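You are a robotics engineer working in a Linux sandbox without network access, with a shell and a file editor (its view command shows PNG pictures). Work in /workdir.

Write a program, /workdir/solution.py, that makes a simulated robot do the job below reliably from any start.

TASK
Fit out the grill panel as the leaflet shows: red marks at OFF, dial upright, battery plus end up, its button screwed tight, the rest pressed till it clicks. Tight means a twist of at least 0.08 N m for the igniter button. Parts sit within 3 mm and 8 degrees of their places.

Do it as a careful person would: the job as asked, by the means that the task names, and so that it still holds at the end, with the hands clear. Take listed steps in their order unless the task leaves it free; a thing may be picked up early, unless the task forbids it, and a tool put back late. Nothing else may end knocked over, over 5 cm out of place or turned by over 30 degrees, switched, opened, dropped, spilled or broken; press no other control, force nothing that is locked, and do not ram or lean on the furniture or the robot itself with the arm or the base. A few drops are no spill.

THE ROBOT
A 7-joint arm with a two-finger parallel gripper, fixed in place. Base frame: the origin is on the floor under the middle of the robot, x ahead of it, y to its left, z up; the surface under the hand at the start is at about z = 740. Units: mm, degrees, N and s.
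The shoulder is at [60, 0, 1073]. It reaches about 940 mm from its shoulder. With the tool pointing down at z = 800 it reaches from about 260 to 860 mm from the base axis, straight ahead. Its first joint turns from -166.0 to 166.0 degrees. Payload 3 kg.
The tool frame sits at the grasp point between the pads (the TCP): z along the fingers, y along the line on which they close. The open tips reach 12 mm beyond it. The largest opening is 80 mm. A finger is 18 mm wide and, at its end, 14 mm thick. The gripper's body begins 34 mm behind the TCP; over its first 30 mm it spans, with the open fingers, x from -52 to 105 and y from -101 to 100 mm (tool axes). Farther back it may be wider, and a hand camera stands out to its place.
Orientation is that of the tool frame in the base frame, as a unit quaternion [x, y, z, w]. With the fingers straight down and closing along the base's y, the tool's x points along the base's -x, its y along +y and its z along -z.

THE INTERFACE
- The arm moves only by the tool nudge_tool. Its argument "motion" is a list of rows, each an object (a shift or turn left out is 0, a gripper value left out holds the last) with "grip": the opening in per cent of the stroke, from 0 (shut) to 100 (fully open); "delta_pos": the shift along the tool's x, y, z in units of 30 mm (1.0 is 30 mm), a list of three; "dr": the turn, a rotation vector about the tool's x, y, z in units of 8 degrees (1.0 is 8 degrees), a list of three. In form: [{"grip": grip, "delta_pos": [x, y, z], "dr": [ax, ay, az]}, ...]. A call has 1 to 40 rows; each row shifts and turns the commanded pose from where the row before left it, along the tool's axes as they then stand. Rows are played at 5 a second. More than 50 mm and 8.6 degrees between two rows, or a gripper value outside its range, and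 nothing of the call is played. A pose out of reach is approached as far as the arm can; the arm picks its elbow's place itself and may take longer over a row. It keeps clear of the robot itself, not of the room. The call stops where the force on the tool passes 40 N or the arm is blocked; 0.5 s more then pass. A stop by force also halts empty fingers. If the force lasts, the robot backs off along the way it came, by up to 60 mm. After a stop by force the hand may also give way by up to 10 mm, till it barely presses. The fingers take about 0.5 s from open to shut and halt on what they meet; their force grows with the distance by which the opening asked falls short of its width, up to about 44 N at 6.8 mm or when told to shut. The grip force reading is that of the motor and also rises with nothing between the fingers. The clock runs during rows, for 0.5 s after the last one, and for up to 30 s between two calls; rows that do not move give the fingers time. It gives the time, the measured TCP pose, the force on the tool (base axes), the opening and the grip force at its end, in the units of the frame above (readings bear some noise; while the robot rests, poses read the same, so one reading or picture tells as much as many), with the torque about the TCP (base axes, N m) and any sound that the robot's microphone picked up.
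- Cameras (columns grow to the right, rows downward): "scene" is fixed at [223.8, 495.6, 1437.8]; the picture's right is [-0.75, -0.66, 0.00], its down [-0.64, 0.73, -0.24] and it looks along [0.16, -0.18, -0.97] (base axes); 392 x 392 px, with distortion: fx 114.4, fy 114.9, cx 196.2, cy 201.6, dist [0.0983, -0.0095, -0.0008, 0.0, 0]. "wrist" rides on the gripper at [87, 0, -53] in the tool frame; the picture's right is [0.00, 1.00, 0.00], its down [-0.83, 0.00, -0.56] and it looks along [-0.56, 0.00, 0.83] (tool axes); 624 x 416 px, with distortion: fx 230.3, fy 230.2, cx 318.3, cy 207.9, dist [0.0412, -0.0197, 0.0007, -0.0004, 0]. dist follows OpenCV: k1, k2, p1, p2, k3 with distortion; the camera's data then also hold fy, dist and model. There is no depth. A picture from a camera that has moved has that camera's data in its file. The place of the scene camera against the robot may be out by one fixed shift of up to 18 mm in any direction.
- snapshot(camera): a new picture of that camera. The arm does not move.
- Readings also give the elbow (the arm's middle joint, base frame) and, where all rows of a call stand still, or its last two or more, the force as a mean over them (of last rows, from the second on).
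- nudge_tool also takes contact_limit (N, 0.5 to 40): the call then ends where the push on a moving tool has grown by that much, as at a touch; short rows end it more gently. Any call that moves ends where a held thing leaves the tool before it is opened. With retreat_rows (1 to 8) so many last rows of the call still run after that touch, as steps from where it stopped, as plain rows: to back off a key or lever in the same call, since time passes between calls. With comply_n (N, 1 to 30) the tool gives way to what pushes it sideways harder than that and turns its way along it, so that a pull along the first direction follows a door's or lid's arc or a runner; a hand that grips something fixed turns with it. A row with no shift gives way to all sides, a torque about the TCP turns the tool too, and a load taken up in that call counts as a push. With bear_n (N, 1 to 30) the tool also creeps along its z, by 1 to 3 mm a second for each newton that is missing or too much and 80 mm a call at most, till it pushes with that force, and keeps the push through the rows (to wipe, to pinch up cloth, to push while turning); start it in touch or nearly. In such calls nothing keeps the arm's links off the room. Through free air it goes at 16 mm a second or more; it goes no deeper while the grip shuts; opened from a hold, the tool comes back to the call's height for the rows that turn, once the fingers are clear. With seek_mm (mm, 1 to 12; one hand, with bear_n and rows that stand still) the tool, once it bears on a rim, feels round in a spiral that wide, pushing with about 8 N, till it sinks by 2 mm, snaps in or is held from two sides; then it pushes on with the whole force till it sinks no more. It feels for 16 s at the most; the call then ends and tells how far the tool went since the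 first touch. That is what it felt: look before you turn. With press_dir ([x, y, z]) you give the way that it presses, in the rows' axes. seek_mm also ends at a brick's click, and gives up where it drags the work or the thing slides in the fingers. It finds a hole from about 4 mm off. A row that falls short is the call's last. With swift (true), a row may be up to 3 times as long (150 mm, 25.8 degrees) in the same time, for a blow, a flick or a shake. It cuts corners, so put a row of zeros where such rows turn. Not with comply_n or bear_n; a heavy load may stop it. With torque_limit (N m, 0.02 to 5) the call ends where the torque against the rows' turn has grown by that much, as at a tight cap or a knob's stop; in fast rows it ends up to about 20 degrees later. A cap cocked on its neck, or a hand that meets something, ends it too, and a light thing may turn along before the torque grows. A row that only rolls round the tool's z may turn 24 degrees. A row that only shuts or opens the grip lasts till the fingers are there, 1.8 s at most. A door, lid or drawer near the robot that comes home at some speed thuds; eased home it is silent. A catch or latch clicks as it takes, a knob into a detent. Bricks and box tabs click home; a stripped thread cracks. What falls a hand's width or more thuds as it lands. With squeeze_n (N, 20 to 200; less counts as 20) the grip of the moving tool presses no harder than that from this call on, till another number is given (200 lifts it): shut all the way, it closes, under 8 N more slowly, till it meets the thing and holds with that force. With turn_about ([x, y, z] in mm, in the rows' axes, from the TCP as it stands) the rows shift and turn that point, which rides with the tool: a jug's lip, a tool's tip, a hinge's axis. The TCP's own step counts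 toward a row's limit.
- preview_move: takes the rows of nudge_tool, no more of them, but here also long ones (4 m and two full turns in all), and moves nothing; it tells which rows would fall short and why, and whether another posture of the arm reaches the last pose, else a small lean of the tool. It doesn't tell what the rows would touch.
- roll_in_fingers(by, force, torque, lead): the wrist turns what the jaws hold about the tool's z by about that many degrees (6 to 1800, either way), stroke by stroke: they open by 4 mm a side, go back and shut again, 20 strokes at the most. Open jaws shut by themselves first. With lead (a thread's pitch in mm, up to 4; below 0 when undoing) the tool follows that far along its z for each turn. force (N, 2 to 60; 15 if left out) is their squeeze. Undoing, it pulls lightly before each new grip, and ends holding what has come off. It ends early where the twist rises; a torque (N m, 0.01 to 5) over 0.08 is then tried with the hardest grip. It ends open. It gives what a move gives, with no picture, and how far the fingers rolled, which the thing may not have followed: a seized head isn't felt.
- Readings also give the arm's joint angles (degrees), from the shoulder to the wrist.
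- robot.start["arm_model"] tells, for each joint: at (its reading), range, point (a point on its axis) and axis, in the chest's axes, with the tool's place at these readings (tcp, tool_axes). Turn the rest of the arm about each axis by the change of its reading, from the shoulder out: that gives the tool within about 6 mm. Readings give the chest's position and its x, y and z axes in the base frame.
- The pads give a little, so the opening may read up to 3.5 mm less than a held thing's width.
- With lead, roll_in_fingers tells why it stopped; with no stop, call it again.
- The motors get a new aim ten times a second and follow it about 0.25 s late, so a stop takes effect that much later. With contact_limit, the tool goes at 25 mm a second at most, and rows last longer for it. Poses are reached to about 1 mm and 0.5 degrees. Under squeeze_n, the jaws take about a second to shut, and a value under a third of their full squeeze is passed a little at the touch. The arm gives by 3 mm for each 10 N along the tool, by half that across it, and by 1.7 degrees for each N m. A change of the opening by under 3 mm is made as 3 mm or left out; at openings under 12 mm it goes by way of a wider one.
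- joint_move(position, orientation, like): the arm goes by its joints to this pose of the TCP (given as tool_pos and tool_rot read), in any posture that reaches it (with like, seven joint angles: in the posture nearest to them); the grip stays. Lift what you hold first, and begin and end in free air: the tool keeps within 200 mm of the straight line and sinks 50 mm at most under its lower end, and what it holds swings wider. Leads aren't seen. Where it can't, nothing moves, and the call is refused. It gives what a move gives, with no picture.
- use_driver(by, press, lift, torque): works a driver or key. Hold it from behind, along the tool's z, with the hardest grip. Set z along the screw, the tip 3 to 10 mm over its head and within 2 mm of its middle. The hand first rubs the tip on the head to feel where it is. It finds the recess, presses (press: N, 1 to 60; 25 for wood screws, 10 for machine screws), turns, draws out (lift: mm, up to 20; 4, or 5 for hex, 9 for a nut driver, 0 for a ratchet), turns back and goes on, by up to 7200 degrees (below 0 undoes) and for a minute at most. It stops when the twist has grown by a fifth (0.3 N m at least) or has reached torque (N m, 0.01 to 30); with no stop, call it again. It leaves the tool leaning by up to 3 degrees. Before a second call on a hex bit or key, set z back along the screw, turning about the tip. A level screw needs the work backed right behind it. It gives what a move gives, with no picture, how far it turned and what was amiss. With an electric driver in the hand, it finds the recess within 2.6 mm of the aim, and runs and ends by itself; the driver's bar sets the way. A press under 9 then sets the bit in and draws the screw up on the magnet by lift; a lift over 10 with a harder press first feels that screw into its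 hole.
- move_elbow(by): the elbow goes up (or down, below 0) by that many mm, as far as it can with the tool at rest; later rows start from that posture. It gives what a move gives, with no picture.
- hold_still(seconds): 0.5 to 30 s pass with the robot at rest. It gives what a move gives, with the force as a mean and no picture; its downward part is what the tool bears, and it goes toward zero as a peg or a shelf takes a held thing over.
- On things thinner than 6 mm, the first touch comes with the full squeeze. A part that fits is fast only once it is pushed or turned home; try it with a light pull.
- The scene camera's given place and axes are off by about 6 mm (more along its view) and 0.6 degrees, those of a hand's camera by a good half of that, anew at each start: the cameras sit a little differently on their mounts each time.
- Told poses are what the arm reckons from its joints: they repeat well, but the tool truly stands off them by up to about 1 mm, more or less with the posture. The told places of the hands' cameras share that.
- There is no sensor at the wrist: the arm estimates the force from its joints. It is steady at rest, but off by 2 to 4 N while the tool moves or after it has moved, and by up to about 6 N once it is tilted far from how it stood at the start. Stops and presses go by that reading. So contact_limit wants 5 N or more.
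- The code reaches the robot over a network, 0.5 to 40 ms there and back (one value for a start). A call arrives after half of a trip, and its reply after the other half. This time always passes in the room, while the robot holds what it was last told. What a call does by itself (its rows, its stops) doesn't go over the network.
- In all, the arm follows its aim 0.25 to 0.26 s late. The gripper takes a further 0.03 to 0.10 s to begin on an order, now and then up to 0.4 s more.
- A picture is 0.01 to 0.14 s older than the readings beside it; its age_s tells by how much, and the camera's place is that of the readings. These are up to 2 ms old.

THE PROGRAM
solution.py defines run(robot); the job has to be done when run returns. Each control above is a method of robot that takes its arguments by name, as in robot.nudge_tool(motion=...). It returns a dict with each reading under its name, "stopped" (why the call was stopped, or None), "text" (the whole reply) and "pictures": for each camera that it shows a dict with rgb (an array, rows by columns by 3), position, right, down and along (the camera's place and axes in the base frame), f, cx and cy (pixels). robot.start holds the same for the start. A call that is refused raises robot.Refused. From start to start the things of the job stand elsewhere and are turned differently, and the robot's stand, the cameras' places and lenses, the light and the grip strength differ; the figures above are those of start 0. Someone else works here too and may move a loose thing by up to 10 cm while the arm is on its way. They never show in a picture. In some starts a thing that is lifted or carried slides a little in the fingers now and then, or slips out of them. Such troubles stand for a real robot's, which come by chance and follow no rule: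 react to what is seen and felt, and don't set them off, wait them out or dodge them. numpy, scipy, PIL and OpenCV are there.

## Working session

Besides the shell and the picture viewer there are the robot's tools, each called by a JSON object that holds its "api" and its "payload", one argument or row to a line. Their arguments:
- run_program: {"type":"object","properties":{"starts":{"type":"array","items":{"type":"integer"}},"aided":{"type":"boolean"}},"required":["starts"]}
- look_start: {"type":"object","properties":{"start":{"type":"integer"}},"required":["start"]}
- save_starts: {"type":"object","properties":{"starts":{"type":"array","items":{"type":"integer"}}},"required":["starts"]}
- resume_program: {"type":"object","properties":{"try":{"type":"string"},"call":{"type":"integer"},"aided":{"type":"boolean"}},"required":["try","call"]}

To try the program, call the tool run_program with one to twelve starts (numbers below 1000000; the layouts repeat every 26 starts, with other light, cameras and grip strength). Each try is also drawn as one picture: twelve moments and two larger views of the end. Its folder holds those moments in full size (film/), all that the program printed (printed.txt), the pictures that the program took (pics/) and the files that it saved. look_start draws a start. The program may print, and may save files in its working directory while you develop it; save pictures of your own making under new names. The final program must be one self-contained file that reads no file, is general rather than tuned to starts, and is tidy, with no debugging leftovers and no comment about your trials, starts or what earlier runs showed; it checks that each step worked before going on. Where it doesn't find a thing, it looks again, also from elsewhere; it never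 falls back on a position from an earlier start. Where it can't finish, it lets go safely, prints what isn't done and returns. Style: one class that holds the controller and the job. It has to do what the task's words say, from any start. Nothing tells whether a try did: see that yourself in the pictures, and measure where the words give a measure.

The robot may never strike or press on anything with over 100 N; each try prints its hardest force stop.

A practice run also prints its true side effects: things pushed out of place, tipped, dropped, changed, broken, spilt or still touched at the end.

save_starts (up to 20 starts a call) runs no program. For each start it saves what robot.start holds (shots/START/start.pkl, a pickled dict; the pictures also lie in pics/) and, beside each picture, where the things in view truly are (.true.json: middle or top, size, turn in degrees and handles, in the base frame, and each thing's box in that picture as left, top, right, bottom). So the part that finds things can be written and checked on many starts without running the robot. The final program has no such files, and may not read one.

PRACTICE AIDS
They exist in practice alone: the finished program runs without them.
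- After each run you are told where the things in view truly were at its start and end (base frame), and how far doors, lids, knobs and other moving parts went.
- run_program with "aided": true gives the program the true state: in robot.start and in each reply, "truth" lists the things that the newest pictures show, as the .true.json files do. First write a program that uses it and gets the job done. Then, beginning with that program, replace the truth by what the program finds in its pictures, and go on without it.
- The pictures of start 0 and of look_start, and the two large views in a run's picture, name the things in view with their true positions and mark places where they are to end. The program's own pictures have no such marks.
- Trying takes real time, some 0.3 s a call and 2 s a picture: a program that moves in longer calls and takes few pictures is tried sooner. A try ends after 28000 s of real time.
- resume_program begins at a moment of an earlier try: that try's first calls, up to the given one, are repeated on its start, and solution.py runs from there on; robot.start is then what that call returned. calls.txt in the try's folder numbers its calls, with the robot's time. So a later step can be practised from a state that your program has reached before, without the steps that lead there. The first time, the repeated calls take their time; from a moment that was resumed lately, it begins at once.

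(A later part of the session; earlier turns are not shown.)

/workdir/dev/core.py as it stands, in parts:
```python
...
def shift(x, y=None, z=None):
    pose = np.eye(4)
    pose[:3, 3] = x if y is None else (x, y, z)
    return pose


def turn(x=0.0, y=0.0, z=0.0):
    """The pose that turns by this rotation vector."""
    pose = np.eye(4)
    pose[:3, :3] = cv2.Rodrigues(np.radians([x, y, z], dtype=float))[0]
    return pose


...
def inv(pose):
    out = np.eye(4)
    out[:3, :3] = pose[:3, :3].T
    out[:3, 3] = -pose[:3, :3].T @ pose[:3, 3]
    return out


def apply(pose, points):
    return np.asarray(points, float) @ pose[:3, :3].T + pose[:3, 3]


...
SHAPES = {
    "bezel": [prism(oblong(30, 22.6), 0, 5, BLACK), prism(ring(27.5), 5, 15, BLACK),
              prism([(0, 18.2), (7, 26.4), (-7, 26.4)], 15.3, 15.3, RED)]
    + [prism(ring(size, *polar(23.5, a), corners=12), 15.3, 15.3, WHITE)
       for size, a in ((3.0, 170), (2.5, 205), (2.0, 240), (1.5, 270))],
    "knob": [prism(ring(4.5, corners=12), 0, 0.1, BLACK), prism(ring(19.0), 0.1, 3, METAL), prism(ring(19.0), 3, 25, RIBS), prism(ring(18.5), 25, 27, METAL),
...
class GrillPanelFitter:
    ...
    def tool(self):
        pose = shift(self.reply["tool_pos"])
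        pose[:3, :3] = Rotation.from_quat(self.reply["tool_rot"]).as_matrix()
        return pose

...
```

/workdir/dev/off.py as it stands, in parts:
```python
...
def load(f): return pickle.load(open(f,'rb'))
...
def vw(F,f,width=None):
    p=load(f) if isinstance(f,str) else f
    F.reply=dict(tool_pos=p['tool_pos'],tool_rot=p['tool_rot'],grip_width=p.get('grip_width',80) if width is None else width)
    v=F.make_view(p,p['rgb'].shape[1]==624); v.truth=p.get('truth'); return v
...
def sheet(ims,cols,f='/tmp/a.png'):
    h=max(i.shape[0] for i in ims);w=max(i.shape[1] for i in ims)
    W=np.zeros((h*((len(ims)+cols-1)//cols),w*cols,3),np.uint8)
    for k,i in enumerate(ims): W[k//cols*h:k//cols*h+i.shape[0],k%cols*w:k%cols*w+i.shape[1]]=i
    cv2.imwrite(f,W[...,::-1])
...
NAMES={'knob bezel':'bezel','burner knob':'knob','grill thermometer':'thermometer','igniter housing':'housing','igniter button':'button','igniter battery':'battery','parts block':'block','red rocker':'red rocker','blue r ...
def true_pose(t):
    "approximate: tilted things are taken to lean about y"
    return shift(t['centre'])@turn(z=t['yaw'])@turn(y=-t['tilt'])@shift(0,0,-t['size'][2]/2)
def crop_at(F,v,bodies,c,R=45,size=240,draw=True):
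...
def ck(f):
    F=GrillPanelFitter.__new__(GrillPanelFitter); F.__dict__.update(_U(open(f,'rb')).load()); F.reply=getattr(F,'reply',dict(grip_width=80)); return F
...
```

```bash
cd /workdir && cat dev/dbg.py dev/trace.py dev/xh.py dev/off.py dev/view.py; ls runs/029_start46 runs/029_start46/pics | head -50
```

```text
import pickle as _pickle
VERBOSE=False
_look = GrillPanelFitter.look
def _saving_look(self, camera="wrist"):
    r = self.robot.snapshot(camera=camera)
    p = dict(r["pictures"][camera])
    self._n = getattr(self, "_n", 0) + 1
    p.update(tool_pos=self.reply["tool_pos"], tool_rot=self.reply["tool_rot"], grip_width=self.width, truth=r.get("truth"),
             mount=self.mount_error, panel=self.panel, table_z=self.table_z, joints=self.reply["joint angles"])
    self._truth = r.get("truth")
    _pickle.dump(p, open("v%03d.pkl" % self._n, "wb"))
    if VERBOSE: print("   [pic %d t=%.0f]" % (self._n, self.reply["time"]))
    return self.make_view(p, camera == "wrist")
GrillPanelFitter.look = _saving_look
np.set_printoptions(precision=2, suppress=True, linewidth=160)
import time, os
_call = GrillPanelFitter.call
NCALL=[0]
def _logging_call(self, name, **a):
    r=_call(self,name,**a); NCALL[0]+=1
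    for l in r['text'].split('\n'):
        if l.startswith('heard'): print('      <<',l,'>> t=%.1f'%r['time'])
    return r
GrillPanelFitter.call=_logging_call
class _P(_pickle.Pickler):
    def persistent_id(self,o): return 'Record' if o is Record else None
class _U(_pickle.Unpickler):
    def persistent_load(self,k): return Record
def checkpoint(F,name,extra=None):
    d={k:v for k,v in F.__dict__.items() if k not in('robot','reply','_truth')}
    d['reply']={k:v for k,v in F.reply.items() if k not in('pictures','truth')}
    d['extra']=extra
    with open(name+'.ck','wb') as f: _P(f).dump(d)
    name.startswith('step') or print('CHECKPOINT',name,'call',NCALL[0]+getattr(F,'_n',0),'t',F.reply['time'])
def restore(robot,f):
    F=GrillPanelFitter.__new__(GrillPanelFitter); F.__dict__.update(_U(open(f,'rb')).load()); F.robot=robot; F.reply=robot.start; return F

_travel=GrillPanelFitter.travel
def _ck_travel(self,target,joints=None):
    try: return _travel(self,target,joints)
    except Failure as e:
        checkpoint(self,'travel%d'%NCALL[0],(target,joints)); raise
GrillPanelFitter.travel=_ck_travel


# ---- tracing
def _T(F):
    T=getattr(F,'_truth',None)
    return (T['things'] if isinstance(T,dict) else T) or []
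_NAMES={'bezel':'knob bezel','knob':'burner knob','thermometer':'grill thermometer','housing':'igniter housing','button':'igniter button','battery':'igniter battery'}
def terr(F,kind,pose):
    c=apply(pose,[0,0,HEIGHTS[kind]/2]); T=[t for t in _T(F) if t['name']==_NAMES.get(kind,kind)]
    if not T: return ''
    t=min(T,key=lambda t:np.linalg.norm(c-t['centre']))
    per={'housing':90,'red rocker':180,'blue rocker':180,'battery':1,'button':1}.get(kind,360)
    return f"[err {np.round(c-t['centre'],1)} yaw {wrap(heading(pose[:3,0])-t['yaw'],per):.1f} tilt {t['tilt']}]"
def _wrap(name,after,before=None):
    f=getattr(GrillPanelFitter,name)
    def g(self,*a,**k):
        t0=time.time(); b=before(self,*a) if before else None
        r=f(self,*a,**k); self._dt=time.time()-t0; self._b=b
        m=after(self,r,*a)
        if m: print(m,flush=True)
        return r
    setattr(GrillPanelFitter,name,g)
def _rel(F,seat):
    d=inv(seat)@F.tool@F.held.pose; return f"{np.round(d[:3,3],1)}"
def _lean(t): return round(angle(t[:3,2],-UP))
def _plan(F,r,*a):
    if len(a)>2: return None
    return None if r is None else f"  plan c={r.cost:.1f} lean {_lean(r.pick.tool)}->{_lean(r.place.tool)} open {r.pick.opening}/{r.place.opening} to {getattr(r,'tilt','seat')} ({F._dt:.0f}s)"
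_wrap('survey',lambda F,r,*a:'survey '+' '.join(f"{t.kind}{t.tilt or ''}" for t in F.things))
_wrap('do_step',lambda F,r,k,p:f"=== {k} {r or 'done'} t={F.reply['time']:.0f} call={NCALL[0]+F._n}",lambda F,k,p:checkpoint(F,'step%d'%STEPS.index((k,p))))
_wrap('find',lambda F,r,k:r and f"  found {k} tilt {r.tilt} r={np.linalg.norm((middle_of(r)-F.shoulder)[:2]):.0f} pic{F._n} {terr(F,k,r.pose)}")
_wrap('plan_fitting',_plan); _wrap('plan_staging',_plan)
_wrap('pick',lambda F,r,th,p:f"  picked w={F.width} {terr(F,th.kind,th.pose)}")
def _mh(F,r,v,s):
    o=[]
    for pose,sh in r:
        d=inv(F._b)@inv(v.tool)@pose; o.append(f"{sh:.2f} {np.round(F._b[:3,:3]@d[:3,3],1)} {np.round(turn_of(d),1)}")
    return f"  held pic{F._n} tight {o[0]} loose {o[1]} {terr(F,F.held.kind,v.tool@F.held.pose)}"
_wrap('measure_held',_mh,lambda F,*a:F.held.pose.copy())
_wrap('panel_error',lambda F,r,*a:f"  panel {np.round(r[:3,3],1)}")
def _ci(F,r,tool,way,d,lim):
    if way is UP: return f"  lowered {r} off {np.round((F.tool[:3,3]-tool[:3,3]),1)} F={F.reply['force']}"
    if not r: return f"  approach stopped {np.round((F.tool[:3,3]-tool[:3,3]),1)} F={F.reply['force']}"
_wrap('close_in',_ci)
_wrap('bear',lambda F,r,n,*a:f"    bear{n} moved {np.round(F.tool[:3,3]-F._b,1)} Fz={F.reply['force'][2]} {(F.reply['stopped'] or '')[:50]}",lambda F,*a:F.tool[:3,3])
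_wrap('press_with_tips',lambda F,r,*a:f"  tips: top high by {r:.1f}")
_wrap('tighten',lambda F,r,*a:f"  rolled {F.reply.get('fingers rolled')} z={F.tool[2,3]-F._b:.1f}",lambda F,*a:F.tool[2,3])
_wrap('check',lambda F,r,th:f"  check pic{F._n} {r[1]:.2f} {np.round((inv(th.pose)@r[0])[:3,3],1)} {np.round(turn_of(inv(th.pose)@r[0]),1)} seat{terr(F,th.kind,th.pose)}")
_wrap('note',lambda F,r,*a:f"  !! {r} (pic{F._n} call {NCALL[0]+F._n})")
def txt(F):
    t=F.reply['text']; keep=[l for l in t.split('\n') if not l.startswith(('time','tool_','force:','ft_t','grip_','joint','elbow','chest','heard','stops so','mean force'))]
    return ' | '.join(keep)[:260].replace('the commanded pose now lies on the row\'s line, as far along as the tool got','').replace('the force on the tool changed by as much as was asked','touch')
def state(F,tag,seat=None):
    r=F.reply; rel=''
    if seat is not None and F.held is not None:
        d=inv(seat)@F.tool@F.held.pose; rel=f"off {d[:3,3]} {turn_of(d)}"
    print(tag,rel,'F',np.array(r['force']),'T',np.array(r['ft_torque']),'w',r['grip_width'],txt(F))
def truth_err(F,thing):
    T=F._truth['things'] if isinstance(F._truth,dict) else F._truth
    if not T: return
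    t=min(T,key=lambda t:np.linalg.norm(middle_of(thing)-t['centre']))
    print('   truth',t['name'],'err',middle_of(thing)-t['centre'],'in panel',apply(inv(F.panel),t['centre']),'yaw',round(wrap(t['yaw']-heading(F.panel[:3,0])),1),'tilt',t['tilt'])
def take(F,kind,seats,grasps=None):
    for _ in range(3):
        th=F.known(kind)[0]; spot=middle_of(th); F.inspect(spot)
        th=min(F.known(kind),key=lambda t:np.linalg.norm(middle_of(t)-spot)); truth_err(F,th)
        t0=time.time(); plan=F.plan(th,(grasps or F.grasps_from_above)(th),seats if callable(seats) else lambda g:seats); print(kind,'plan',plan and (plan.cost,plan.pick.opening,plan.place.opening),time.time()-t0)
        if F.pick(th,plan): break
        print('pick failed')
    state(F,'picked'); return plan
def hover(F,plan,h):
    F.move(shift(0,0,35)@F.tool,8)
    tool=shift(0,0,h)@plan.goal@inv(F.held.pose); F.travel(tool,F.solve(tool,plan.place.joints))
    v=F.look(); b=F.held.pose; sh=F.measure_held(v); d=F.held.pose@inv(b); print('in hand',round(sh,2),d[:3,3],turn_of(d)); F.held.pose=b
    F.settle(shift(0,0,h)@plan.goal@inv(F.held.pose)); state(F,'hover',plan.goal)
import sys,glob,pickle,time,json; sys.path.insert(0,'/workdir/dev')
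from core import *
np.set_printoptions(precision=2,suppress=True,linewidth=160)
def load(f): return pickle.load(open(f,'rb'))
def fitter(s):
    return GrillPanelFitter(Record(start=load(f'/workdir/shots/{s%26}/start.pkl')))
def vw(F,f,width=None):
    p=load(f) if isinstance(f,str) else f
    F.reply=dict(tool_pos=p['tool_pos'],tool_rot=p['tool_rot'],grip_width=p.get('grip_width',80) if width is None else width)
    v=F.make_view(p,p['rgb'].shape[1]==624); v.truth=p.get('truth'); return v
def overlay(F,v,bodies,sc=2,crop=None):
    lab=F.render(v,bodies,scale=sc)
    im=cv2.resize(v.rgb,None,fx=sc,fy=sc,interpolation=cv2.INTER_CUBIC).clip(0,255).astype(np.uint8)
    e=np.zeros(lab.shape,bool); e[1:]|=lab[1:]!=lab[:-1]; e[:,1:]|=lab[:,1:]!=lab[:,:-1]
    im[e]=(im[e]*0.4+np.array([0,153,0])).astype(np.uint8)
    if crop is not None:
        x,y,r=[int(c*sc) for c in crop]; im=np.pad(im,((r,r),(r,r),(0,0)))[y:y+2*r,x:x+2*r]
    return im
def sheet(ims,cols,f='/tmp/a.png'):
    h=max(i.shape[0] for i in ims);w=max(i.shape[1] for i in ims)
    W=np.zeros((h*((len(ims)+cols-1)//cols),w*cols,3),np.uint8)
    for k,i in enumerate(ims): W[k//cols*h:k//cols*h+i.shape[0],k%cols*w:k%cols*w+i.shape[1]]=i
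    cv2.imwrite(f,W[...,::-1])
def dataset():
    for r,m,P in load('/workdir/dev/cal.pkl'):
        F=fitter(int(r.split('start')[1])); V=[vw(F,f) for f in sorted(glob.glob('/workdir/'+r+"/v*.pkl"))][-11:]
        F.mount_error,F.panel=m,P
        T={}
        for v in V:
            for t in (v.truth['things'] if isinstance(v.truth,dict) else v.truth): T[(t['name'],tuple(t['centre']))]=t
        yield r,F,V,list(T.values())
NAMES={'knob bezel':'bezel','burner knob':'knob','grill thermometer':'thermometer','igniter housing':'housing','igniter button':'button','igniter battery':'battery','parts block':'block','red rocker':'red rocker','blue rocker':'blue rocker'}
def true_pose(t):
    "approximate: tilted things are taken to lean about y"
    return shift(t['centre'])@turn(z=t['yaw'])@turn(y=-t['tilt'])@shift(0,0,-t['size'][2]/2)
def crop_at(F,v,bodies,c,R=45,size=240,draw=True):
    px=F.pixels(v,np.array([c],float))[0]; d=np.linalg.norm(F.camera(v)[:3,3]-c); r=R*230/d*(1+((px-[318,208])**2).sum()/230**2*0.5)
    sc=size/2/r; M=np.array([[sc,0,size/2-px[0]*sc],[0,sc,size/2-px[1]*sc]])
    im=cv2.warpAffine(v.rgb,M,(size,size),flags=cv2.INTER_CUBIC).clip(0,255); im=(255*(im/255)**0.75).astype(np.uint8)
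    if draw:
        lab=np.zeros((size,size),np.int32); org=px-(size/2+0.5)/sc+0.5
        for so,po in bodies: F.draw(v,lab,so,inv(F.camera(v))@po,origin=org,scale=sc)
        e=np.zeros(lab.shape,bool); e[1:]|=lab[1:]!=lab[:-1]; e[:,1:]|=lab[:,1:]!=lab[:,:-1]
        im[e]=(im[e]*0.4+np.array([0,153,0])).astype(np.uint8)
    return im
class _U(pickle.Unpickler):
    def persistent_load(self,k): return Record
def ck(f):
    F=GrillPanelFitter.__new__(GrillPanelFitter); F.__dict__.update(_U(open(f,'rb')).load()); F.reply=getattr(F,'reply',dict(grip_width=80)); return F
HB=['body','body2','bump','cam','arm','cable','wrist']+['tip','mid','root']*2
def why(F,th,grasps,pose=None):
    obs=F.obstacles(without=th); pose=th.pose if pose is None else pose
    for g in grasps:
        g=F.raised(g,pose); tool=pose@g.pose
        c=clearances(hand_blocks(tool,g.width+8),obs); i,j=np.unravel_index(c.argmin(),c.shape)
        cb=min(F.room(tool@shift(0,0,-50*s),obs,g.width+8) for s in (.3,.6,1))
        J=F.posture(tool); a=F.access(tool,g.width,obs) if 'width' in F.access.__code__.co_varnames else F.access(tool,g,obs)
        print(round(heading(tool[:3,1])),'lean',round(angle(tool[:3,2],-UP)),HB[i],j,round(c.min(),1),'back',round(cb,1),'arm',None if J is None else round(clearances(F.arm_blocks(J),obs).min()),a and round(a.cost,1))
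import sys
from PIL import Image
# view.py out cols scale rot files...
out,cols,sc,rot=sys.argv[1],int(sys.argv[2]),float(sys.argv[3]),int(sys.argv[4])
ims=[]
for f in sys.argv[5:]:
    crop=None
    if '@' in f: f,c=f.split('@'); crop=tuple(map(int,c.split(',')))
    if f.endswith('.pkl'):
        import pickle; im=Image.fromarray(pickle.load(open(f,'rb'))['rgb'])
    else: im=Image.open(f).convert('RGB')
    if crop: im=im.crop(crop)
    im=im.rotate(rot,expand=True)
    ims.append(im.resize((int(im.width*sc),int(im.height*sc)),Image.BICUBIC))
w=max(i.width for i in ims);h=max(i.height for i in ims)
W=Image.new('RGB',(w*cols,h*((len(ims)+cols-1)//cols)))
for k,i in enumerate(ims): W.paste(i,((k%cols)*w,(k//cols)*h))
W.save(out)
runs/029_start46:
calls.txt
film
film.png
pics
printed.txt
solution.py
travel25.ck
v033.pkl
v034.pkl

runs/029_start46/pics:
223_wrist.json
223_wrist.png
225_wrist.json
225_wrist.png
```

```bash
cd /workdir && python3 dev/view.py /tmp/a.png 1 2 0 runs/029_start46/v033.pkl runs/029_start46/v034.pkl; cat dev/x3.py; cat runs/029_start46/printed.txt | tail -20
```

```text
def run(robot):
    F=restore(robot,'/workdir/runs/027_start46/step3.ck')
    F.look_on_panel((0,260,70),230,[(0,45),(0,40),(0,50)]); F.look_on_panel((-100,250,60),140,[(0,40),(0,45),(0,50)]); F.look_on_panel((100,250,60),140,[(0,40),(0,45),(0,50)])
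    spot=apply(F.table,[400,-190,0]); F.open_to(40); print(spot)
    out=heading(spot-F.shoulder)
    for lean,bear in ((-30,-60),(-36,-60),(-42,-60),(-50,-60),(45,120),(52,120),(58,120),(65,120),(72,120)):
        tool=shift(spot)@downward(out+bear,-lean)
        lo=min(apply(p,np.array([[a,b,c] for a in(-1,1) for b in(-1,1) for c in(-1,1)])*h)[:,2].min() for p,h,r in hand_blocks(tool,40))-spot[2]
        try:
            F.travel(shift(0,0,-lo+14)@tool)
        except Failure as e: print(lean,e); continue
        rm=F.room(shift(0,0,-lo-10)@tool,F.obstacles()[1:],joints=F.joints); arm=clearances(F.arm_blocks(F.joints),F.obstacles()[:1]).min()
        F.glide(shift(0,0,-lo-22)@tool,2,contact_limit=9)
        print('lean',lean,'camera up' if tool[2,0]>0 else 'camera low','model',round(-lo,1),'touch',round(F.tool[2,3]-spot[2],1),bool(F.reply['stopped']),'room',round(rm),round(arm))
        F.move(shift(0,0,30)@F.tool)
[ 137.28 -496.37  739.67]
lean -30 camera low model 14.9 touch 15.6 True room -14 106
lean -36 camera low model 22.8 touch 17.1 True room -15 89
lean -42 camera low model 33.4 touch 28.0 True room -13 75
lean -50 camera low model 46.9 touch 41.3 True room -8 55
CHECKPOINT travel25 call 59 t 390.9
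45 no clear way to a pose
CHECKPOINT travel25 call 59 t 390.9
52 no clear way to a pose
CHECKPOINT travel25 call 59 t 390.9
58 no clear way to a pose
CHECKPOINT travel25 call 59 t 390.9
65 no clear way to a pose
CHECKPOINT travel25 call 59 t 390.9
72 no clear way to a pose
```

View /tmp/a.png

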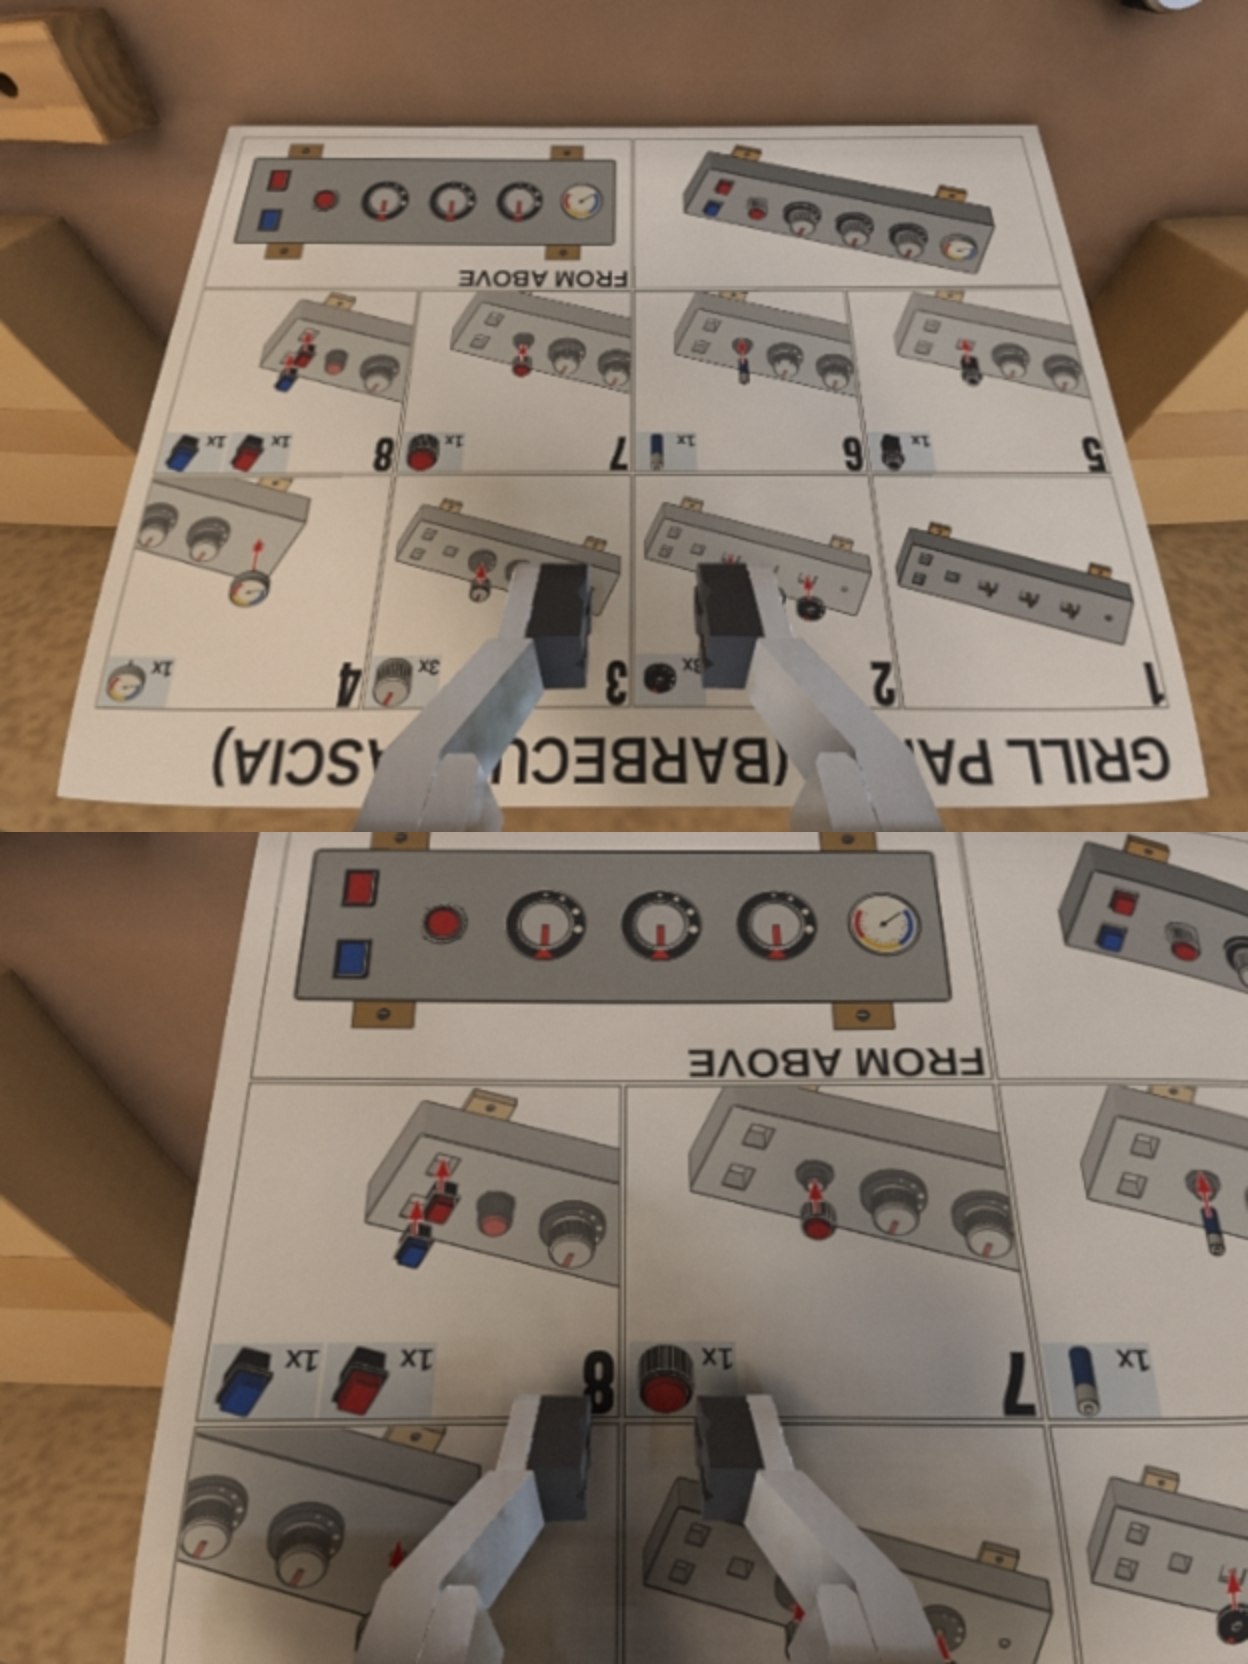

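```bash
cd /workdir && cut -c1-210 runs/027_start46/printed.txt | grep -v "bear" | head -190
```

```text
survey block bezel bezel bezel thermometer housing83 knob knob knob blue rocker81 red rocker81 battery
  found bezel tilt 0 r=514 pic13 [err [-0.2 -0.2  0.8] yaw -0.2 tilt 0]
  plan c=0.8 lean 0->0 open 77/77 to seat (0s)
  picked w=54.7 [err [ 0.  -0.5  0.6] yaw -0.4 tilt 0]
  held pic15 tight 0.77 [0.3 0.  0. ] [ 0.1 -0.1 -0.1] loose 0.80 [-0.7 -0.   0.6] [-0.1 -0.1 -0.3] [err [ 0.7 -0.4  0.1] yaw 0.0 tilt 0]
  panel [ 0.2 -0.1  0.3]
  lowered False off [0.6 0.1 3.9] F=[-0.7, 1.0, 0.1]
  check pic16 0.99 [-0.3  0.1  0.3] [ 0.2 -0.  -0.7] seat[err [ 0.2 -0.1 -0.7] yaw 1.0 tilt 0]
  lowered False off [-0.4  0.6 -0.3] F=[-0.3, -0.5, 0.3]
  tips: top high by -0.4
=== bezel done t=154 call=69
  found bezel tilt 0 r=792 pic18 [err [-0.3 -0.3  0.8] yaw 0.1 tilt 0]
  plan c=0.9 lean 0->0 open 77/77 to seat (1s)
  picked w=54.6 [err [-0.6 -0.1  0.8] yaw -0.0 tilt 0]
  held pic20 tight 0.71 [-0.5  0.1 -0. ] [-0.  -0.   0.2] loose 0.82 [-0.6  0.1 -0.1] [ 0.2 -0.5 -0.4] [err [ 0.  -0.   0.5] yaw 0.4 tilt 0]
  panel [-0.4  0.   0.3]
  lowered False off [ 0.3 -0.   0. ] F=[0.3, 1.0, 0.3]
  check pic21 0.99 [-0.3  0.4  0.7] [ 0.1 -0.3 -0. ] seat[err [-0.4 -0.7 -0.7] yaw 0.0 tilt 0]
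  lowered False off [-0.2  0.3 -0.6] F=[0.3, 1.4, 1.5]
  tips: top high by -0.7
=== bezel done t=217 call=109
  found bezel tilt 0 r=822 pic23 [err [-0.3 -0.   0.7] yaw -0.1 tilt 0]
  plan c=0.6 lean 14->14 open 77/77 to 0 (6s)
  picked w=54.2 [err [-0.1 -0.   0.4] yaw -0.1 tilt 0]
  lowered False off [-0.1  0.6  0. ] F=[0.2, -0.5, 1.3]
  found bezel tilt 0 r=461 pic26 [err [-0.4 -0.   0.9] yaw -0.1 tilt 0]
  plan c=0.6 lean 0->0 open 77/77 to seat (1s)
  picked w=54.1 [err [-0.1 -0.   1.1] yaw -0.1 tilt 0]
CHECKPOINT travel120 call 147 t 293.0
  !! the bezel slipped out of the fingers (pic27 call 147)
  found bezel tilt 0 r=620 pic29 [err [0.4 0.3 0.4] yaw 0.7 tilt 0]
  plan c=0.7 lean 0->0 open 77/77 to seat (1s)
  picked w=54.2 [err [0.4 0.2 0.6] yaw 0.6 tilt 0]
  held pic31 tight 0.72 [-0.1 -0.1  0. ] [ 0.1 -0.1  0.4] loose 0.90 [-0.5 -0.2  0.1] [ 0.  -1.   0.1] [err [-0.2 -0.6 -0.2] yaw 0.4 tilt 1]
  panel [-0.1 -0.1  0.1]
  lowered False off [ 0.4 -0.1 -0. ] F=[0.0, 0.0, 0.0]
  check pic32 0.96 [-0.1  0.3  0.6] [ 0.  -0.3 -0.1] seat[err [ 0.  -0.3 -0.7] yaw 0.0 tilt 0]
  lowered False off [ 0.1 -0.2 -0.5] F=[1.0, 0.4, 2.0]
  tips: top high by -0.6
=== bezel done t=352 call=184
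  found knob tilt 0 r=530 pic34 [err [ 0.1 -0.1 -0.1] yaw 0.6 tilt 0]
  plan c=0.4 lean 0->0 open 60/60 to seat (1s)
  picked w=36.7 [err [ 0.4 -0.2 -0.2] yaw 0.8 tilt 0]
  held pic36 tight 0.62 [-0.5 -0.  -0. ] [ 0.1 -0.1 -0.8] loose 0.71 [-0.8 -0.   0.1] [ 0.2 -0.4 -1.8] [err [-0.3 -0.  -0.1] yaw -0.9 tilt 0]
  panel [-0.4  0.5  0.1]
  lowered False off [ 0.6 -0.1  1.4] F=[0.6, 0.6, 0.3]
      << heard: snap >> t=391.1
  check pic37 0.55 [-0.1  0.1  0.9] [ 0.  -0.2  0.4] seat[err [ 0.2 -0.1 -0.2] yaw -1.0 tilt 0]
=== knob done t=398 call=213
  found knob tilt 0 r=556 pic39 [err [ 0.  -0.3 -0.1] yaw -0.1 tilt 0]
  plan c=0.4 lean 0->0 open 60/60 to seat (1s)
  picked w=37.1 [err [ 0.   0.1 -0.3] yaw 1.5 tilt 0]
  held pic41 tight 0.58 [-0.4 -0.1 -0. ] [-0.  -0.1  0.5] loose 0.66 [-0.1 -0.1 -0.2] [-0.  -0.5 -0.7] [err [0.4 0.6 0.3] yaw 1.5 tilt 0]
  panel [ 0.1 -0.1  0.1]
  lowered False off [0.5 0.1 1.7] F=[0.5, 0.0, 1.6]
      << heard: snap >> t=433.8
  check pic42 0.59 [-0.1  0.2  0.9] [-0.1 -0.3 -2.3] seat[err [-0.4 -0.7 -0.2] yaw 2.0 tilt 0]
=== knob done t=441 call=241
  found knob tilt 0 r=768 pic44 [err [ 0.2  0.4 -0.3] yaw 1.3 tilt 0]
  plan c=0.6 lean 0->0 open 60/60 to seat (0s)
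  picked w=38.1 [err [-0.1  0.4 -0.3] yaw 0.2 tilt 0]
CHECKPOINT travel212 call 257 t 472.5
  !! the knob slipped out of the fingers (pic45 call 257)
  found knob tilt 0 r=750 pic47 [err [-0.2 -0.   0.2] yaw -0.6 tilt 0]
  !! there is no way to take the knob (pic47 call 261)
  found knob tilt 0 r=750 pic49 [err [-0.1 -0.1 -0.1] yaw -0.5 tilt 0]
  !! there is no way to take the knob (pic49 call 265)
  found knob tilt 0 r=750 pic51 [err [-0.1  0.  -0. ] yaw -0.4 tilt 0]
  !! there is no way to take the knob (pic51 call 269)
  found knob tilt 0 r=750 pic53 [err [-0.1 -0.1 -0.4] yaw -0.4 tilt 0]
  !! there is no way to take the knob (pic53 call 273)
  found knob tilt 0 r=750 pic55 [err [-0.   0.1 -0.2] yaw -0.3 tilt 0]
  !! there is no way to take the knob (pic55 call 277)
  found knob tilt 0 r=750 pic57 [err [-0.1 -0.2 -0.1] yaw -0.6 tilt 0]
  !! there is no way to take the knob (pic57 call 281)
  found knob tilt 0 r=750 pic59 [err [-0.2 -0.1 -0.1] yaw -0.3 tilt 0]
  !! there is no way to take the knob (pic59 call 285)
  found knob tilt 0 r=750 pic61 [err [-0.2 -0.1 -0.1] yaw -0.3 tilt 0]
  !! there is no way to take the knob (pic61 call 289)
  found knob tilt 0 r=750 pic63 [err [-0.1 -0.1  0.2] yaw -0.0 tilt 0]
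  !! there is no way to take the knob (pic63 call 293)
=== knob there is no way to take the knob t=571 call=293
Not done: the knob: there is no way to take the knob
  found thermometer tilt 0 r=518 pic65 [err [-0.3 -0.3 -0.2] yaw 1.3 tilt 0]
  plan c=0.5 lean 0->0 open 72/72 to seat (1s)
  picked w=48.6 [err [ 0.3 -1.  -1.3] yaw 1.1 tilt 0]
  held pic67 tight 0.54 [-0.9 -0.  -0.1] [ 0.  -0.2  0.8] loose 0.72 [ 0.5 -0.1 -1. ] [0.4 0.  0.1] [err [-1.6 -0.1 -1.2] yaw 1.6 tilt 0]
  panel [ 0.1 -0.   0.1]
  lowered False off [-0.8  0.5 11.7] F=[1.0, -1.8, 0.4]
  check pic68 0.21 [-0.  -0.1  2.1] [ 0.2 -0.1 -3.1] seat[err [ 0.2 -0.1 -9.3] yaw 0.0 tilt 0]
  lowered False off [0.3 0.2 8.6] F=[0.3, -0.2, 1.7]
      << heard: snap >> t=632.6
  tips: top high by -0.5
=== thermometer done t=637 call=331
  found housing tilt 83 r=474 pic70 [err [ 0.4 -0.8 -0.3] yaw -2.2 tilt 83]
  plan c=0.4 lean 8->8 open 44/44 to 83 (6s)
  picked w=21.9 [err [ 0.1  0.3 -0.7] yaw -2.1 tilt 83]
  lowered False off [ 0.  -0.1 -0.5] F=[-1.6, 2.2, 9.6]
  found housing tilt 83 r=438 pic73 [err [-0.5 -0.3 -0.2] yaw 3.8 tilt 83]
  plan c=3.7 lean 28->55 open 44/30 to 0 (3s)
  picked w=22.1 [err [ 0.  -1.   0.2] yaw 3.7 tilt 83]
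  lowered False off [ 0.1 -0.7  1.3] F=[0.8, -1.3, 2.5]
      << heard: thud, thud, thud >> t=729.5
survey block blue rocker81 red rocker81 knob button battery
survey block blue rocker81 red rocker81 knob battery
=== housing it was not found t=848 call=441
Not done: the housing: it was not found
  found battery tilt 0 r=771 pic101 [err [-0.5 -0.4 -0.1] yaw -0.4 tilt 0]
  plan c=0.2 lean 0->0 open 36/36 to seat (2s)
  picked w=12.9 [err [-0.5 -0.4  0. ] yaw -0.4 tilt 0]
  held pic103 tight 0.60 [-0.1 -0.  -0. ] [-0.   0.  -0.8] loose 0.70 [ 0.9 -0.  -1.9] [5.1 1.4 0.5] [err [-0.2  0.   0.4] yaw 0.3 tilt 0]
  panel [-0.2 -0.1 -0. ]
  lowered True off [0.5 0.4 0.8] F=[0.9, -1.2, 0.7]
  check pic104 0.62 [-0.1  0.  -6.1] [-0.  -0.2  0.2] seat[err [-0.5 -0.8  6.9] yaw 0.0 tilt 0]
=== battery done t=890 call=466
  found button tilt 0 r=663 pic106 [err [-0.8  0.1 -1.4] yaw -0.3 tilt 0]
  !! there is no way to take the button (pic106 call 471)
  found button tilt 0 r=663 pic108 [err [-0.8  0.1 -1.4] yaw -0.1 tilt 0]
  !! there is no way to take the button (pic108 call 475)
  found button tilt 0 r=663 pic110 [err [-0.9  0.  -1.3] yaw 0.5 tilt 0]
  !! there is no way to take the button (pic110 call 479)
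  found button tilt 0 r=663 pic112 [err [-0.9 -0.1 -1.3] yaw 0.2 tilt 0]
  !! there is no way to take the button (pic112 call 483)
  found button tilt 0 r=663 pic114 [err [-0.9  0.  -1.5] yaw -0.0 tilt 0]
  !! there is no way to take the button (pic114 call 487)
  found button tilt 0 r=663 pic116 [err [-0.8  0.  -1.4] yaw -0.3 tilt 0]
  !! there is no way to take the button (pic116 call 491)
  found button tilt 0 r=663 pic118 [err [-0.9  0.1 -1.3] yaw -0.0 tilt 0]
  !! there is no way to take the button (pic118 call 495)
  found button tilt 0 r=663 pic120 [err [-0.8  0.3 -1.5] yaw 0.1 tilt 0]
  !! there is no way to take the button (pic120 call 499)
  found button tilt 0 r=663 pic122 [err [-1.1 -0.1 -1.3] yaw -0.3 tilt 0]
  !! there is no way to take the button (pic122 call 503)
  found button tilt 0 r=663 pic124 [err [-0.9 -0.  -1.4] yaw -0.5 tilt 0]
  !! there is no way to take the button (pic124 call 507)
=== button there is no way to take the button t=1010 call=507
Not done: the button: there is no way to take the button
  found red rocker tilt 81 r=599 pic126 [err [-0.3 -0.3  0.3] yaw 1.6 tilt 81]
  plan c=0.9 lean 0->0 open 53/53 to 81 (9s)
  picked w=30.9 [err [ 0.4 -0.3 -0.5] yaw 0.7 tilt 81]
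  lowered False off [ 0.1  0.5 -0.4] F=[-0.5, -0.8, 0.5]
  found red rocker tilt 81 r=539 pic129 [err [-0.3 -0.3  0.2] yaw 2.8 tilt 81]
  plan c=3.2 lean 28->53 open 53/39 to 0 (4s)
  picked w=30.8 [err [-0.3  1.  -0.4] yaw 0.7 tilt 81]
  lowered False off [ 0.1  0.6 -0.5] F=[0.0, 0.0, 1.6]
  found red rocker tilt 0 r=541 pic132 [err [-0.9  0.1 -0.3] yaw 0.6 tilt 0]
  plan c=0.5 lean 0->0 open 40/40 to seat (0s)
  picked w=17.0 [err [-1.3  0.2 -0.6] yaw 0.3 tilt 0]
  held pic134 tight 0.58 [0.  0.3 0. ] [0. 0. 0.] loose 0.76 [-1.2  0.3  0.3] [2.4 0.  0. ] [err [ 0.5 -0.6 -0.9] yaw 0.3 tilt 0]
  panel [-0.   0.3  0.1]
  lowered False off [ 0.2 -0.3  2.2] F=[0.8, -1.1, 2.7]
      << heard: snap >> t=1134.7
  check pic135 0.85 [-0.1  0.1  0.7] [-0.1 -0.   0.1] seat[err [ 0.3 -0.4 -1.5] yaw 0.0 tilt 0]
=== red rocker done t=1142 call=579
  found blue rocker tilt 81 r=448 pic137 [err [ 0.4 -0.6  0.1] yaw 2.0 tilt 81]
  plan c=0.4 lean 0->0 open 53/53 to 81 (7s)
  picked w=30.9 [err [ 0.6 -0.7 -0.7] yaw 1.8 tilt 81]
  lowered False off [-1.   0.4 -1.5] F=[-0.7, -0.5, 2.1]
  found blue rocker tilt 81 r=436 pic140 [err [ 0.  -0.1  0.3] yaw 1.4 tilt 81]
  plan c=0.4 lean 0->1 open 53/53 to 81 (8s)
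  picked w=30.9 [err [-0.8  0.4 -0.5] yaw 0.9 tilt 81]
  lowered False off [ 0.2 -0.3 -1. ] F=[-0.7, -0.1, 3.2]
  found blue rocker tilt 81 r=437 pic143 [err [ 0.1 -0.3  0.2] yaw -1.4 tilt 81]
  plan c=5.7 lean 28->53 open 53/39 to 0 (2s)
  picked w=30.3 [err [ 0.6 -0.6 -0.3] yaw -0.9 tilt 81]
  lowered False off [ 0.  -0.3 -0. ] F=[0.3, -0.8, 1.3]
  found blue rocker tilt 0 r=462 pic146 [err [ 0.   0.1 -0.5] yaw 0.6 tilt 0]
  plan c=0.5 lean 0->0 open 40/40 to seat (0s)
  picked w=17.0 [err [-0.4 -0.3 -0.7] yaw 0.2 tilt 0]
  held pic148 tight 0.58 [ 0.1 -0.5  0. ] [ 0.  -0.1  0. ] loose 0.81 [-2.1 -0.5  1.8] [ 1.2 -0.  -0. ] [err [ 1.5 -2.2 -2.2] yaw 0.1 tilt 0]
  panel [-0.3  0.3  0.2]
  lowered False off [ 0.  -0.3 16.5] F=[-0.2, -0.7, 0.9]
      << heard: snap >> t=1302.8
  check pic149 0.78 [0.1 0.1 1.1] [-0.2  0.1  0.5] seat[err [-0.1  0.  -1.5] yaw 0.0 tilt 0]
=== blue rocker done t=1314 call=675
```

```bash
cd /workdir && ls shots shots/0 shots/0/pics && python3 - <<'E'
import json,glob
print(open(glob.glob('/workdir/shots/0/pics/*scene.true.json')[0]).read()[:1500])
E
cat dev/tdet.py
```

```text
shots:
0
1
10
11
12
13
14
15
16
17
18
19
2
20
21
22
23
24
25
3
4
5
6
7
8
9

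shots/0:
pics
start.pkl

shots/0/pics:
000_scene.json
000_scene.png
000_scene.true.json
000_wrist.json
000_wrist.png
000_wrist.true.json
{"time_s": 0.0, "things": [{"name": "knob bezel", "centre": [278.0, 439.0, 747.0], "size": [55.0, 55.0, 15.0], "yaw": 169.0, "tilt": 0, "foot_top_z": [740.0, 755.0], "box": [191, 213, 200, 222]}, {"name": "knob bezel", "centre": [122.0, 592.0, 747.0], "size": [55.0, 55.0, 15.0], "yaw": -31.0, "tilt": 0, "foot_top_z": [740.0, 755.0], "box": [193, 253, 203, 265]}, {"name": "knob bezel", "centre": [354.0, 743.0, 747.0], "size": [55.0, 55.0, 15.0], "yaw": -119.0, "tilt": 0, "foot_top_z": [740.0, 755.0], "box": [142, 246, 153, 257]}, {"name": "burner knob", "centre": [271.0, 708.0, 754.0], "size": [38.0, 38.0, 28.0], "yaw": 23.0, "tilt": 0, "foot_top_z": [740.0, 768.0], "box": [159, 253, 168, 262]}, {"name": "burner knob", "centre": [264.0, 816.0, 754.0], "size": [38.0, 38.0, 28.0], "yaw": -124.0, "tilt": 0, "foot_top_z": [740.0, 768.0], "box": [143, 270, 153, 282]}, {"name": "burner knob", "centre": [99.0, 750.0, 754.0], "size": [38.0, 38.0, 28.0], "yaw": -159.0, "tilt": 0, "foot_top_z": [740.0, 768.0], "box": [176, 284, 185, 297]}, {"name": "grill thermometer", "centre": [679.0, 295.0, 763.0], "size": [50.0, 50.0, 46.0], "yaw": -96.0, "tilt": 0, "foot_top_z": [740.0, 786.0], "box": [159, 154, 167, 162]}, {"name": "igniter housing", "centre": [395.0, 361.0, 754.0], "size": [31.0, 31.0, 52.0], "yaw": -26.0, "tilt": 83, "foot_top_z": [736.0, 773.0], "box": [186, 191, 193, 199]}, {"name": "igniter button", "centre": [760.0, 147.0, 754.0], "size": [28.0, 28.0, 27.0], "yaw": -99.0, "t
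exec(open('/workdir/dev/off.py').read())
ims=[]
for r,F,V,T in dataset():
    if len(sys.argv)>1 and r[-2:] not in sys.argv: continue
    t0=time.time(); F.explain(V[6:]); dt=time.time()-t0
    T=[t for t in T if t['name'] in NAMES]; msg=[]; used=set(); errs=[]
    for th in F.things:
        t=min(T,key=lambda t:np.linalg.norm(middle_of(th)-t['centre'])); d=np.linalg.norm(middle_of(th)-t['centre'])
        per={'housing':90 if t['tilt']==0 else 360,'battery':1,'button':1}.get(th.kind,360)
        dy=wrap(heading(true_pose(t)[:3,1])-heading(th.pose[:3,1]),per) if not th.rolls and t['tilt']!=180 else 0
        ok=NAMES[t['name']]==th.kind and d<6 and abs(t['tilt']-th.tilt)<0.5 and abs(dy)<15
        used.add(id(t)); errs.append(th.score/th.area)
        if not ok or th.kind=='thermometer':
            msg.append(f"{'ok' if ok else 'BAD'} {th.kind}/{th.tilt} s={th.score:.0f} m={th.score/th.area:.2f} vs {t['name']}/{t['tilt']} d={d:.1f} dy={dy:.0f}")
        if not ok: ims+=[crop_at(F,v,[(SHAPES[th.kind],th.pose)],middle_of(th),50,200) for v in sorted(V[6:],key=lambda v:np.abs(F.pixels(v,middle_of(th)[None])[0]-[318,180]).max())[:2]]
    msg+=['MISS '+t['name'] for t in T if id(t) not in used]
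    print(r[-2:],f'{dt:.0f}s',len(F.things),'minm %.2f'%min(errs),msg,flush=True)
if ims: sheet(ims[:32],8)
```

```bash
cd /workdir && cat > dev/lay.py <<'E'
exec(open('/workdir/dev/off.py').read())
def layout(s):
    T=json.load(open(f'/workdir/shots/{s}/pics/000_scene.true.json'))['things']
    return T
if __name__=='__main__':
    print([ (t['name'],t['size']) for t in layout(0)][8:])
    for s in range(26):
        T=layout(s); p=[t for t in T if 'panel' in t['name']]
        if not p: print(s,'no panel',[t['name'] for t in T]); continue
        p=p[0]; P=shift(p['centre'])@turn(z=p['yaw'])
        print(s,len(T),p['centre'],p['yaw'],' '.join(f"{NAMES[t['name']][:4]}{'/%d'%t['tilt'] if t['tilt'] else ''}({int(apply(inv(P),t['centre'])[0])},{int(apply(inv(P),t['centre'])[1])})" for t in T if t['name'] in NAMES))
E
python3 dev/lay.py
```

```text
[('igniter button', [28.0, 28.0, 27.0]), ('blue rocker', [24.0, 31.0, 30.0]), ('red rocker', [24.0, 31.0, 30.0])]
0 no panel ['knob bezel', 'knob bezel', 'knob bezel', 'burner knob', 'burner knob', 'burner knob', 'grill thermometer', 'igniter housing', 'igniter button', 'blue rocker', 'red rocker']
1 no panel ['knob bezel', 'knob bezel', 'knob bezel', 'igniter battery', 'burner knob', 'burner knob', 'burner knob', 'grill thermometer', 'igniter housing', 'igniter button', 'blue rocker', 'red rocker', 'parts block']
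2 no panel ['knob bezel', 'knob bezel', 'knob bezel', 'igniter battery', 'burner knob', 'burner knob', 'burner knob', 'grill thermometer', 'igniter housing', 'igniter button', 'blue rocker', 'red rocker']
3 no panel ['knob bezel', 'knob bezel', 'knob bezel', 'igniter battery', 'burner knob', 'burner knob', 'burner knob', 'grill thermometer', 'igniter housing', 'igniter button', 'blue rocker', 'red rocker']
4 no panel ['knob bezel', 'knob bezel', 'knob bezel', 'igniter battery', 'burner knob', 'burner knob', 'burner knob', 'grill thermometer', 'igniter housing', 'igniter button', 'blue rocker', 'red rocker']
5 no panel ['knob bezel', 'knob bezel', 'knob bezel', 'igniter battery', 'burner knob', 'burner knob', 'burner knob', 'grill thermometer', 'igniter housing', 'igniter button', 'blue rocker', 'red rocker', 'parts block']
6 no panel ['knob bezel', 'knob bezel', 'knob bezel', 'igniter battery', 'burner knob', 'burner knob', 'burner knob', 'grill thermometer', 'igniter housing', 'igniter button', 'blue rocker', 'red rocker']
7 no panel ['knob bezel', 'knob bezel', 'knob bezel', 'igniter battery', 'burner knob', 'burner knob', 'burner knob', 'grill thermometer', 'igniter housing', 'igniter button', 'blue rocker', 'red rocker']
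8 no panel ['knob bezel', 'knob bezel', 'knob bezel', 'igniter battery', 'burner knob', 'burner knob', 'burner knob', 'grill thermometer', 'igniter housing', 'igniter button', 'blue rocker', 'red rocker']
9 no panel ['knob bezel', 'knob bezel', 'knob bezel', 'igniter battery', 'burner knob', 'burner knob', 'burner knob', 'grill thermometer', 'igniter housing', 'igniter button', 'blue rocker', 'red rocker']
10 no panel ['knob bezel', 'knob bezel', 'knob bezel', 'igniter battery', 'burner knob', 'burner knob', 'burner knob', 'grill thermometer', 'igniter housing', 'igniter button', 'blue rocker', 'red rocker']
11 no panel ['knob bezel', 'knob bezel', 'knob bezel', 'igniter battery', 'burner knob', 'burner knob', 'burner knob', 'grill thermometer', 'igniter housing', 'igniter button', 'blue rocker', 'red rocker']
12 no panel ['knob bezel', 'knob bezel', 'knob bezel', 'igniter battery', 'burner knob', 'burner knob', 'burner knob', 'grill thermometer', 'igniter housing', 'igniter button', 'blue rocker', 'red rocker']
13 no panel ['knob bezel', 'knob bezel', 'knob bezel', 'igniter battery', 'burner knob', 'burner knob', 'burner knob', 'grill thermometer', 'igniter housing', 'igniter button', 'blue rocker', 'red rocker']
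14 no panel ['knob bezel', 'knob bezel', 'knob bezel', 'igniter battery', 'burner knob', 'burner knob', 'burner knob', 'grill thermometer', 'igniter housing', 'igniter button', 'blue rocker', 'red rocker', 'leaflet']
15 no panel ['knob bezel', 'knob bezel', 'knob bezel', 'burner knob', 'burner knob', 'burner knob', 'grill thermometer', 'igniter housing', 'igniter button', 'blue rocker', 'red rocker', 'parts block']
16 no panel ['knob bezel', 'knob bezel', 'knob bezel', 'igniter battery', 'burner knob', 'burner knob', 'burner knob', 'grill thermometer', 'igniter housing', 'igniter button', 'blue rocker', 'red rocker', 'parts block']
17 no panel ['knob bezel', 'knob bezel', 'knob bezel', 'igniter battery', 'burner knob', 'burner knob', 'burner knob', 'grill thermometer', 'igniter housing', 'igniter button', 'blue rocker', 'red rocker', 'parts block']
18 no panel ['knob bezel', 'knob bezel', 'knob bezel', 'igniter battery', 'burner knob', 'burner knob', 'burner knob', 'grill thermometer', 'igniter housing', 'igniter button', 'blue rocker']
19 no panel ['knob bezel', 'knob bezel', 'knob bezel', 'igniter battery', 'burner knob', 'burner knob', 'burner knob', 'grill thermometer', 'igniter housing', 'igniter button', 'blue rocker', 'red rocker']
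20 no panel ['knob bezel', 'knob bezel', 'knob bezel', 'igniter battery', 'burner knob', 'burner knob', 'burner knob', 'grill thermometer', 'igniter housing', 'igniter button', 'blue rocker', 'red rocker']
21 no panel ['knob bezel', 'knob bezel', 'knob bezel', 'igniter battery', 'burner knob', 'burner knob', 'burner knob', 'grill thermometer', 'igniter housing', 'igniter button', 'blue rocker', 'red rocker', 'leaflet']
22 no panel ['knob bezel', 'knob bezel', 'knob bezel', 'igniter battery', 'burner knob', 'burner knob', 'burner knob', 'grill thermometer', 'igniter housing', 'igniter button', 'blue rocker', 'red rocker']
23 no panel ['knob bezel', 'knob bezel', 'knob bezel', 'igniter battery', 'burner knob', 'burner knob', 'burner knob', 'grill thermometer', 'igniter housing', 'igniter button', 'blue rocker', 'red rocker', 'parts block', 'leaflet']
24 no panel ['knob bezel', 'knob bezel', 'knob bezel', 'igniter battery', 'burner knob', 'burner knob', 'burner knob', 'grill thermometer', 'igniter housing', 'igniter button', 'blue rocker', 'red rocker']
25 no panel ['knob bezel', 'knob bezel', 'knob bezel', 'igniter battery', 'burner knob', 'burner knob', 'burner knob', 'grill thermometer', 'igniter housing', 'igniter button', 'blue rocker', 'red rocker']
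```

```bash
cd /workdir && cat > /tmp/h.py <<'E'
exec(open('/workdir/dev/off.py').read())
F=ck('runs/027_start46/step3.ck')
def T_of(v): return v.truth['things'] if isinstance(v.truth,dict) else v.truth
ims=[]
for f,kind in [('runs/027_start46/v036.pkl','knob'),('runs/027_start46/v067.pkl','thermometer'),('runs/027_start46/v103.pkl','battery'),('runs/027_start46/v134.pkl','red rocker'),('runs/027_start46/v148.pkl','blue rocker')]:
    p=load(f); F.mount_error=p['mount']; v=vw(F,p)
    t=min([t for t in T_of(v) if NAMES.get(t['name'])==kind],key=lambda t:np.linalg.norm(np.array(t['centre'])-v.tool[:3,3]))
    pose=true_pose(t)
    ims.append(crop_at(F,v,[(SHAPES[kind],pose)],np.array(t['centre']),32,400,False)); ims.append(crop_at(F,v,[(SHAPES[kind],pose)],np.array(t['centre']),32,400))
sheet(ims,4)
E
python3 /tmp/h.py; grep -l . runs/01[4-9]*/printed.txt runs/02[0-6]*/printed.txt | while read f; do d=$(dirname $f); echo $d $(ls $d/v*.pkl 2>/dev/null | sed 's/.*\/v//;s/.pkl//' | tr '\n' ' '); done
```

```text
runs/014_start32 001 002 003 004 005 006 007 008 009 010 011 012 013 014
runs/015_start32 001 002 003 004 005 006 007 008 009 010 011 012 013 014 015 016 017 018 019 020 021
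runs/016_start32 001 002 003 004 005 006 007 008 009 010 011
runs/017_start32 001 002 003 004 005 006 007 008 009 010 011 012 013
runs/018_start32 001 002 003 004 005 006 007 008 009 010 011 012 013 014 015 016 017
runs/019_start32 001 002 003 004 005 006 007 008 009 010 011 012 013 014 015 016 017
runs/020_start32 018 019 020 021 022 023 024 025 026 027 028
runs/021_start32 018 019 020 021 022 023 024 025 026
runs/022_start32 024 025 026 027 028 029 030 031 032 033 034 035 036 037 038 039
runs/023_start32 040 041 042 043 044
runs/024_start32 045
runs/025_start32 040 041 042 043 044 045
runs/026_start32 040 041 042 043 044 045
```

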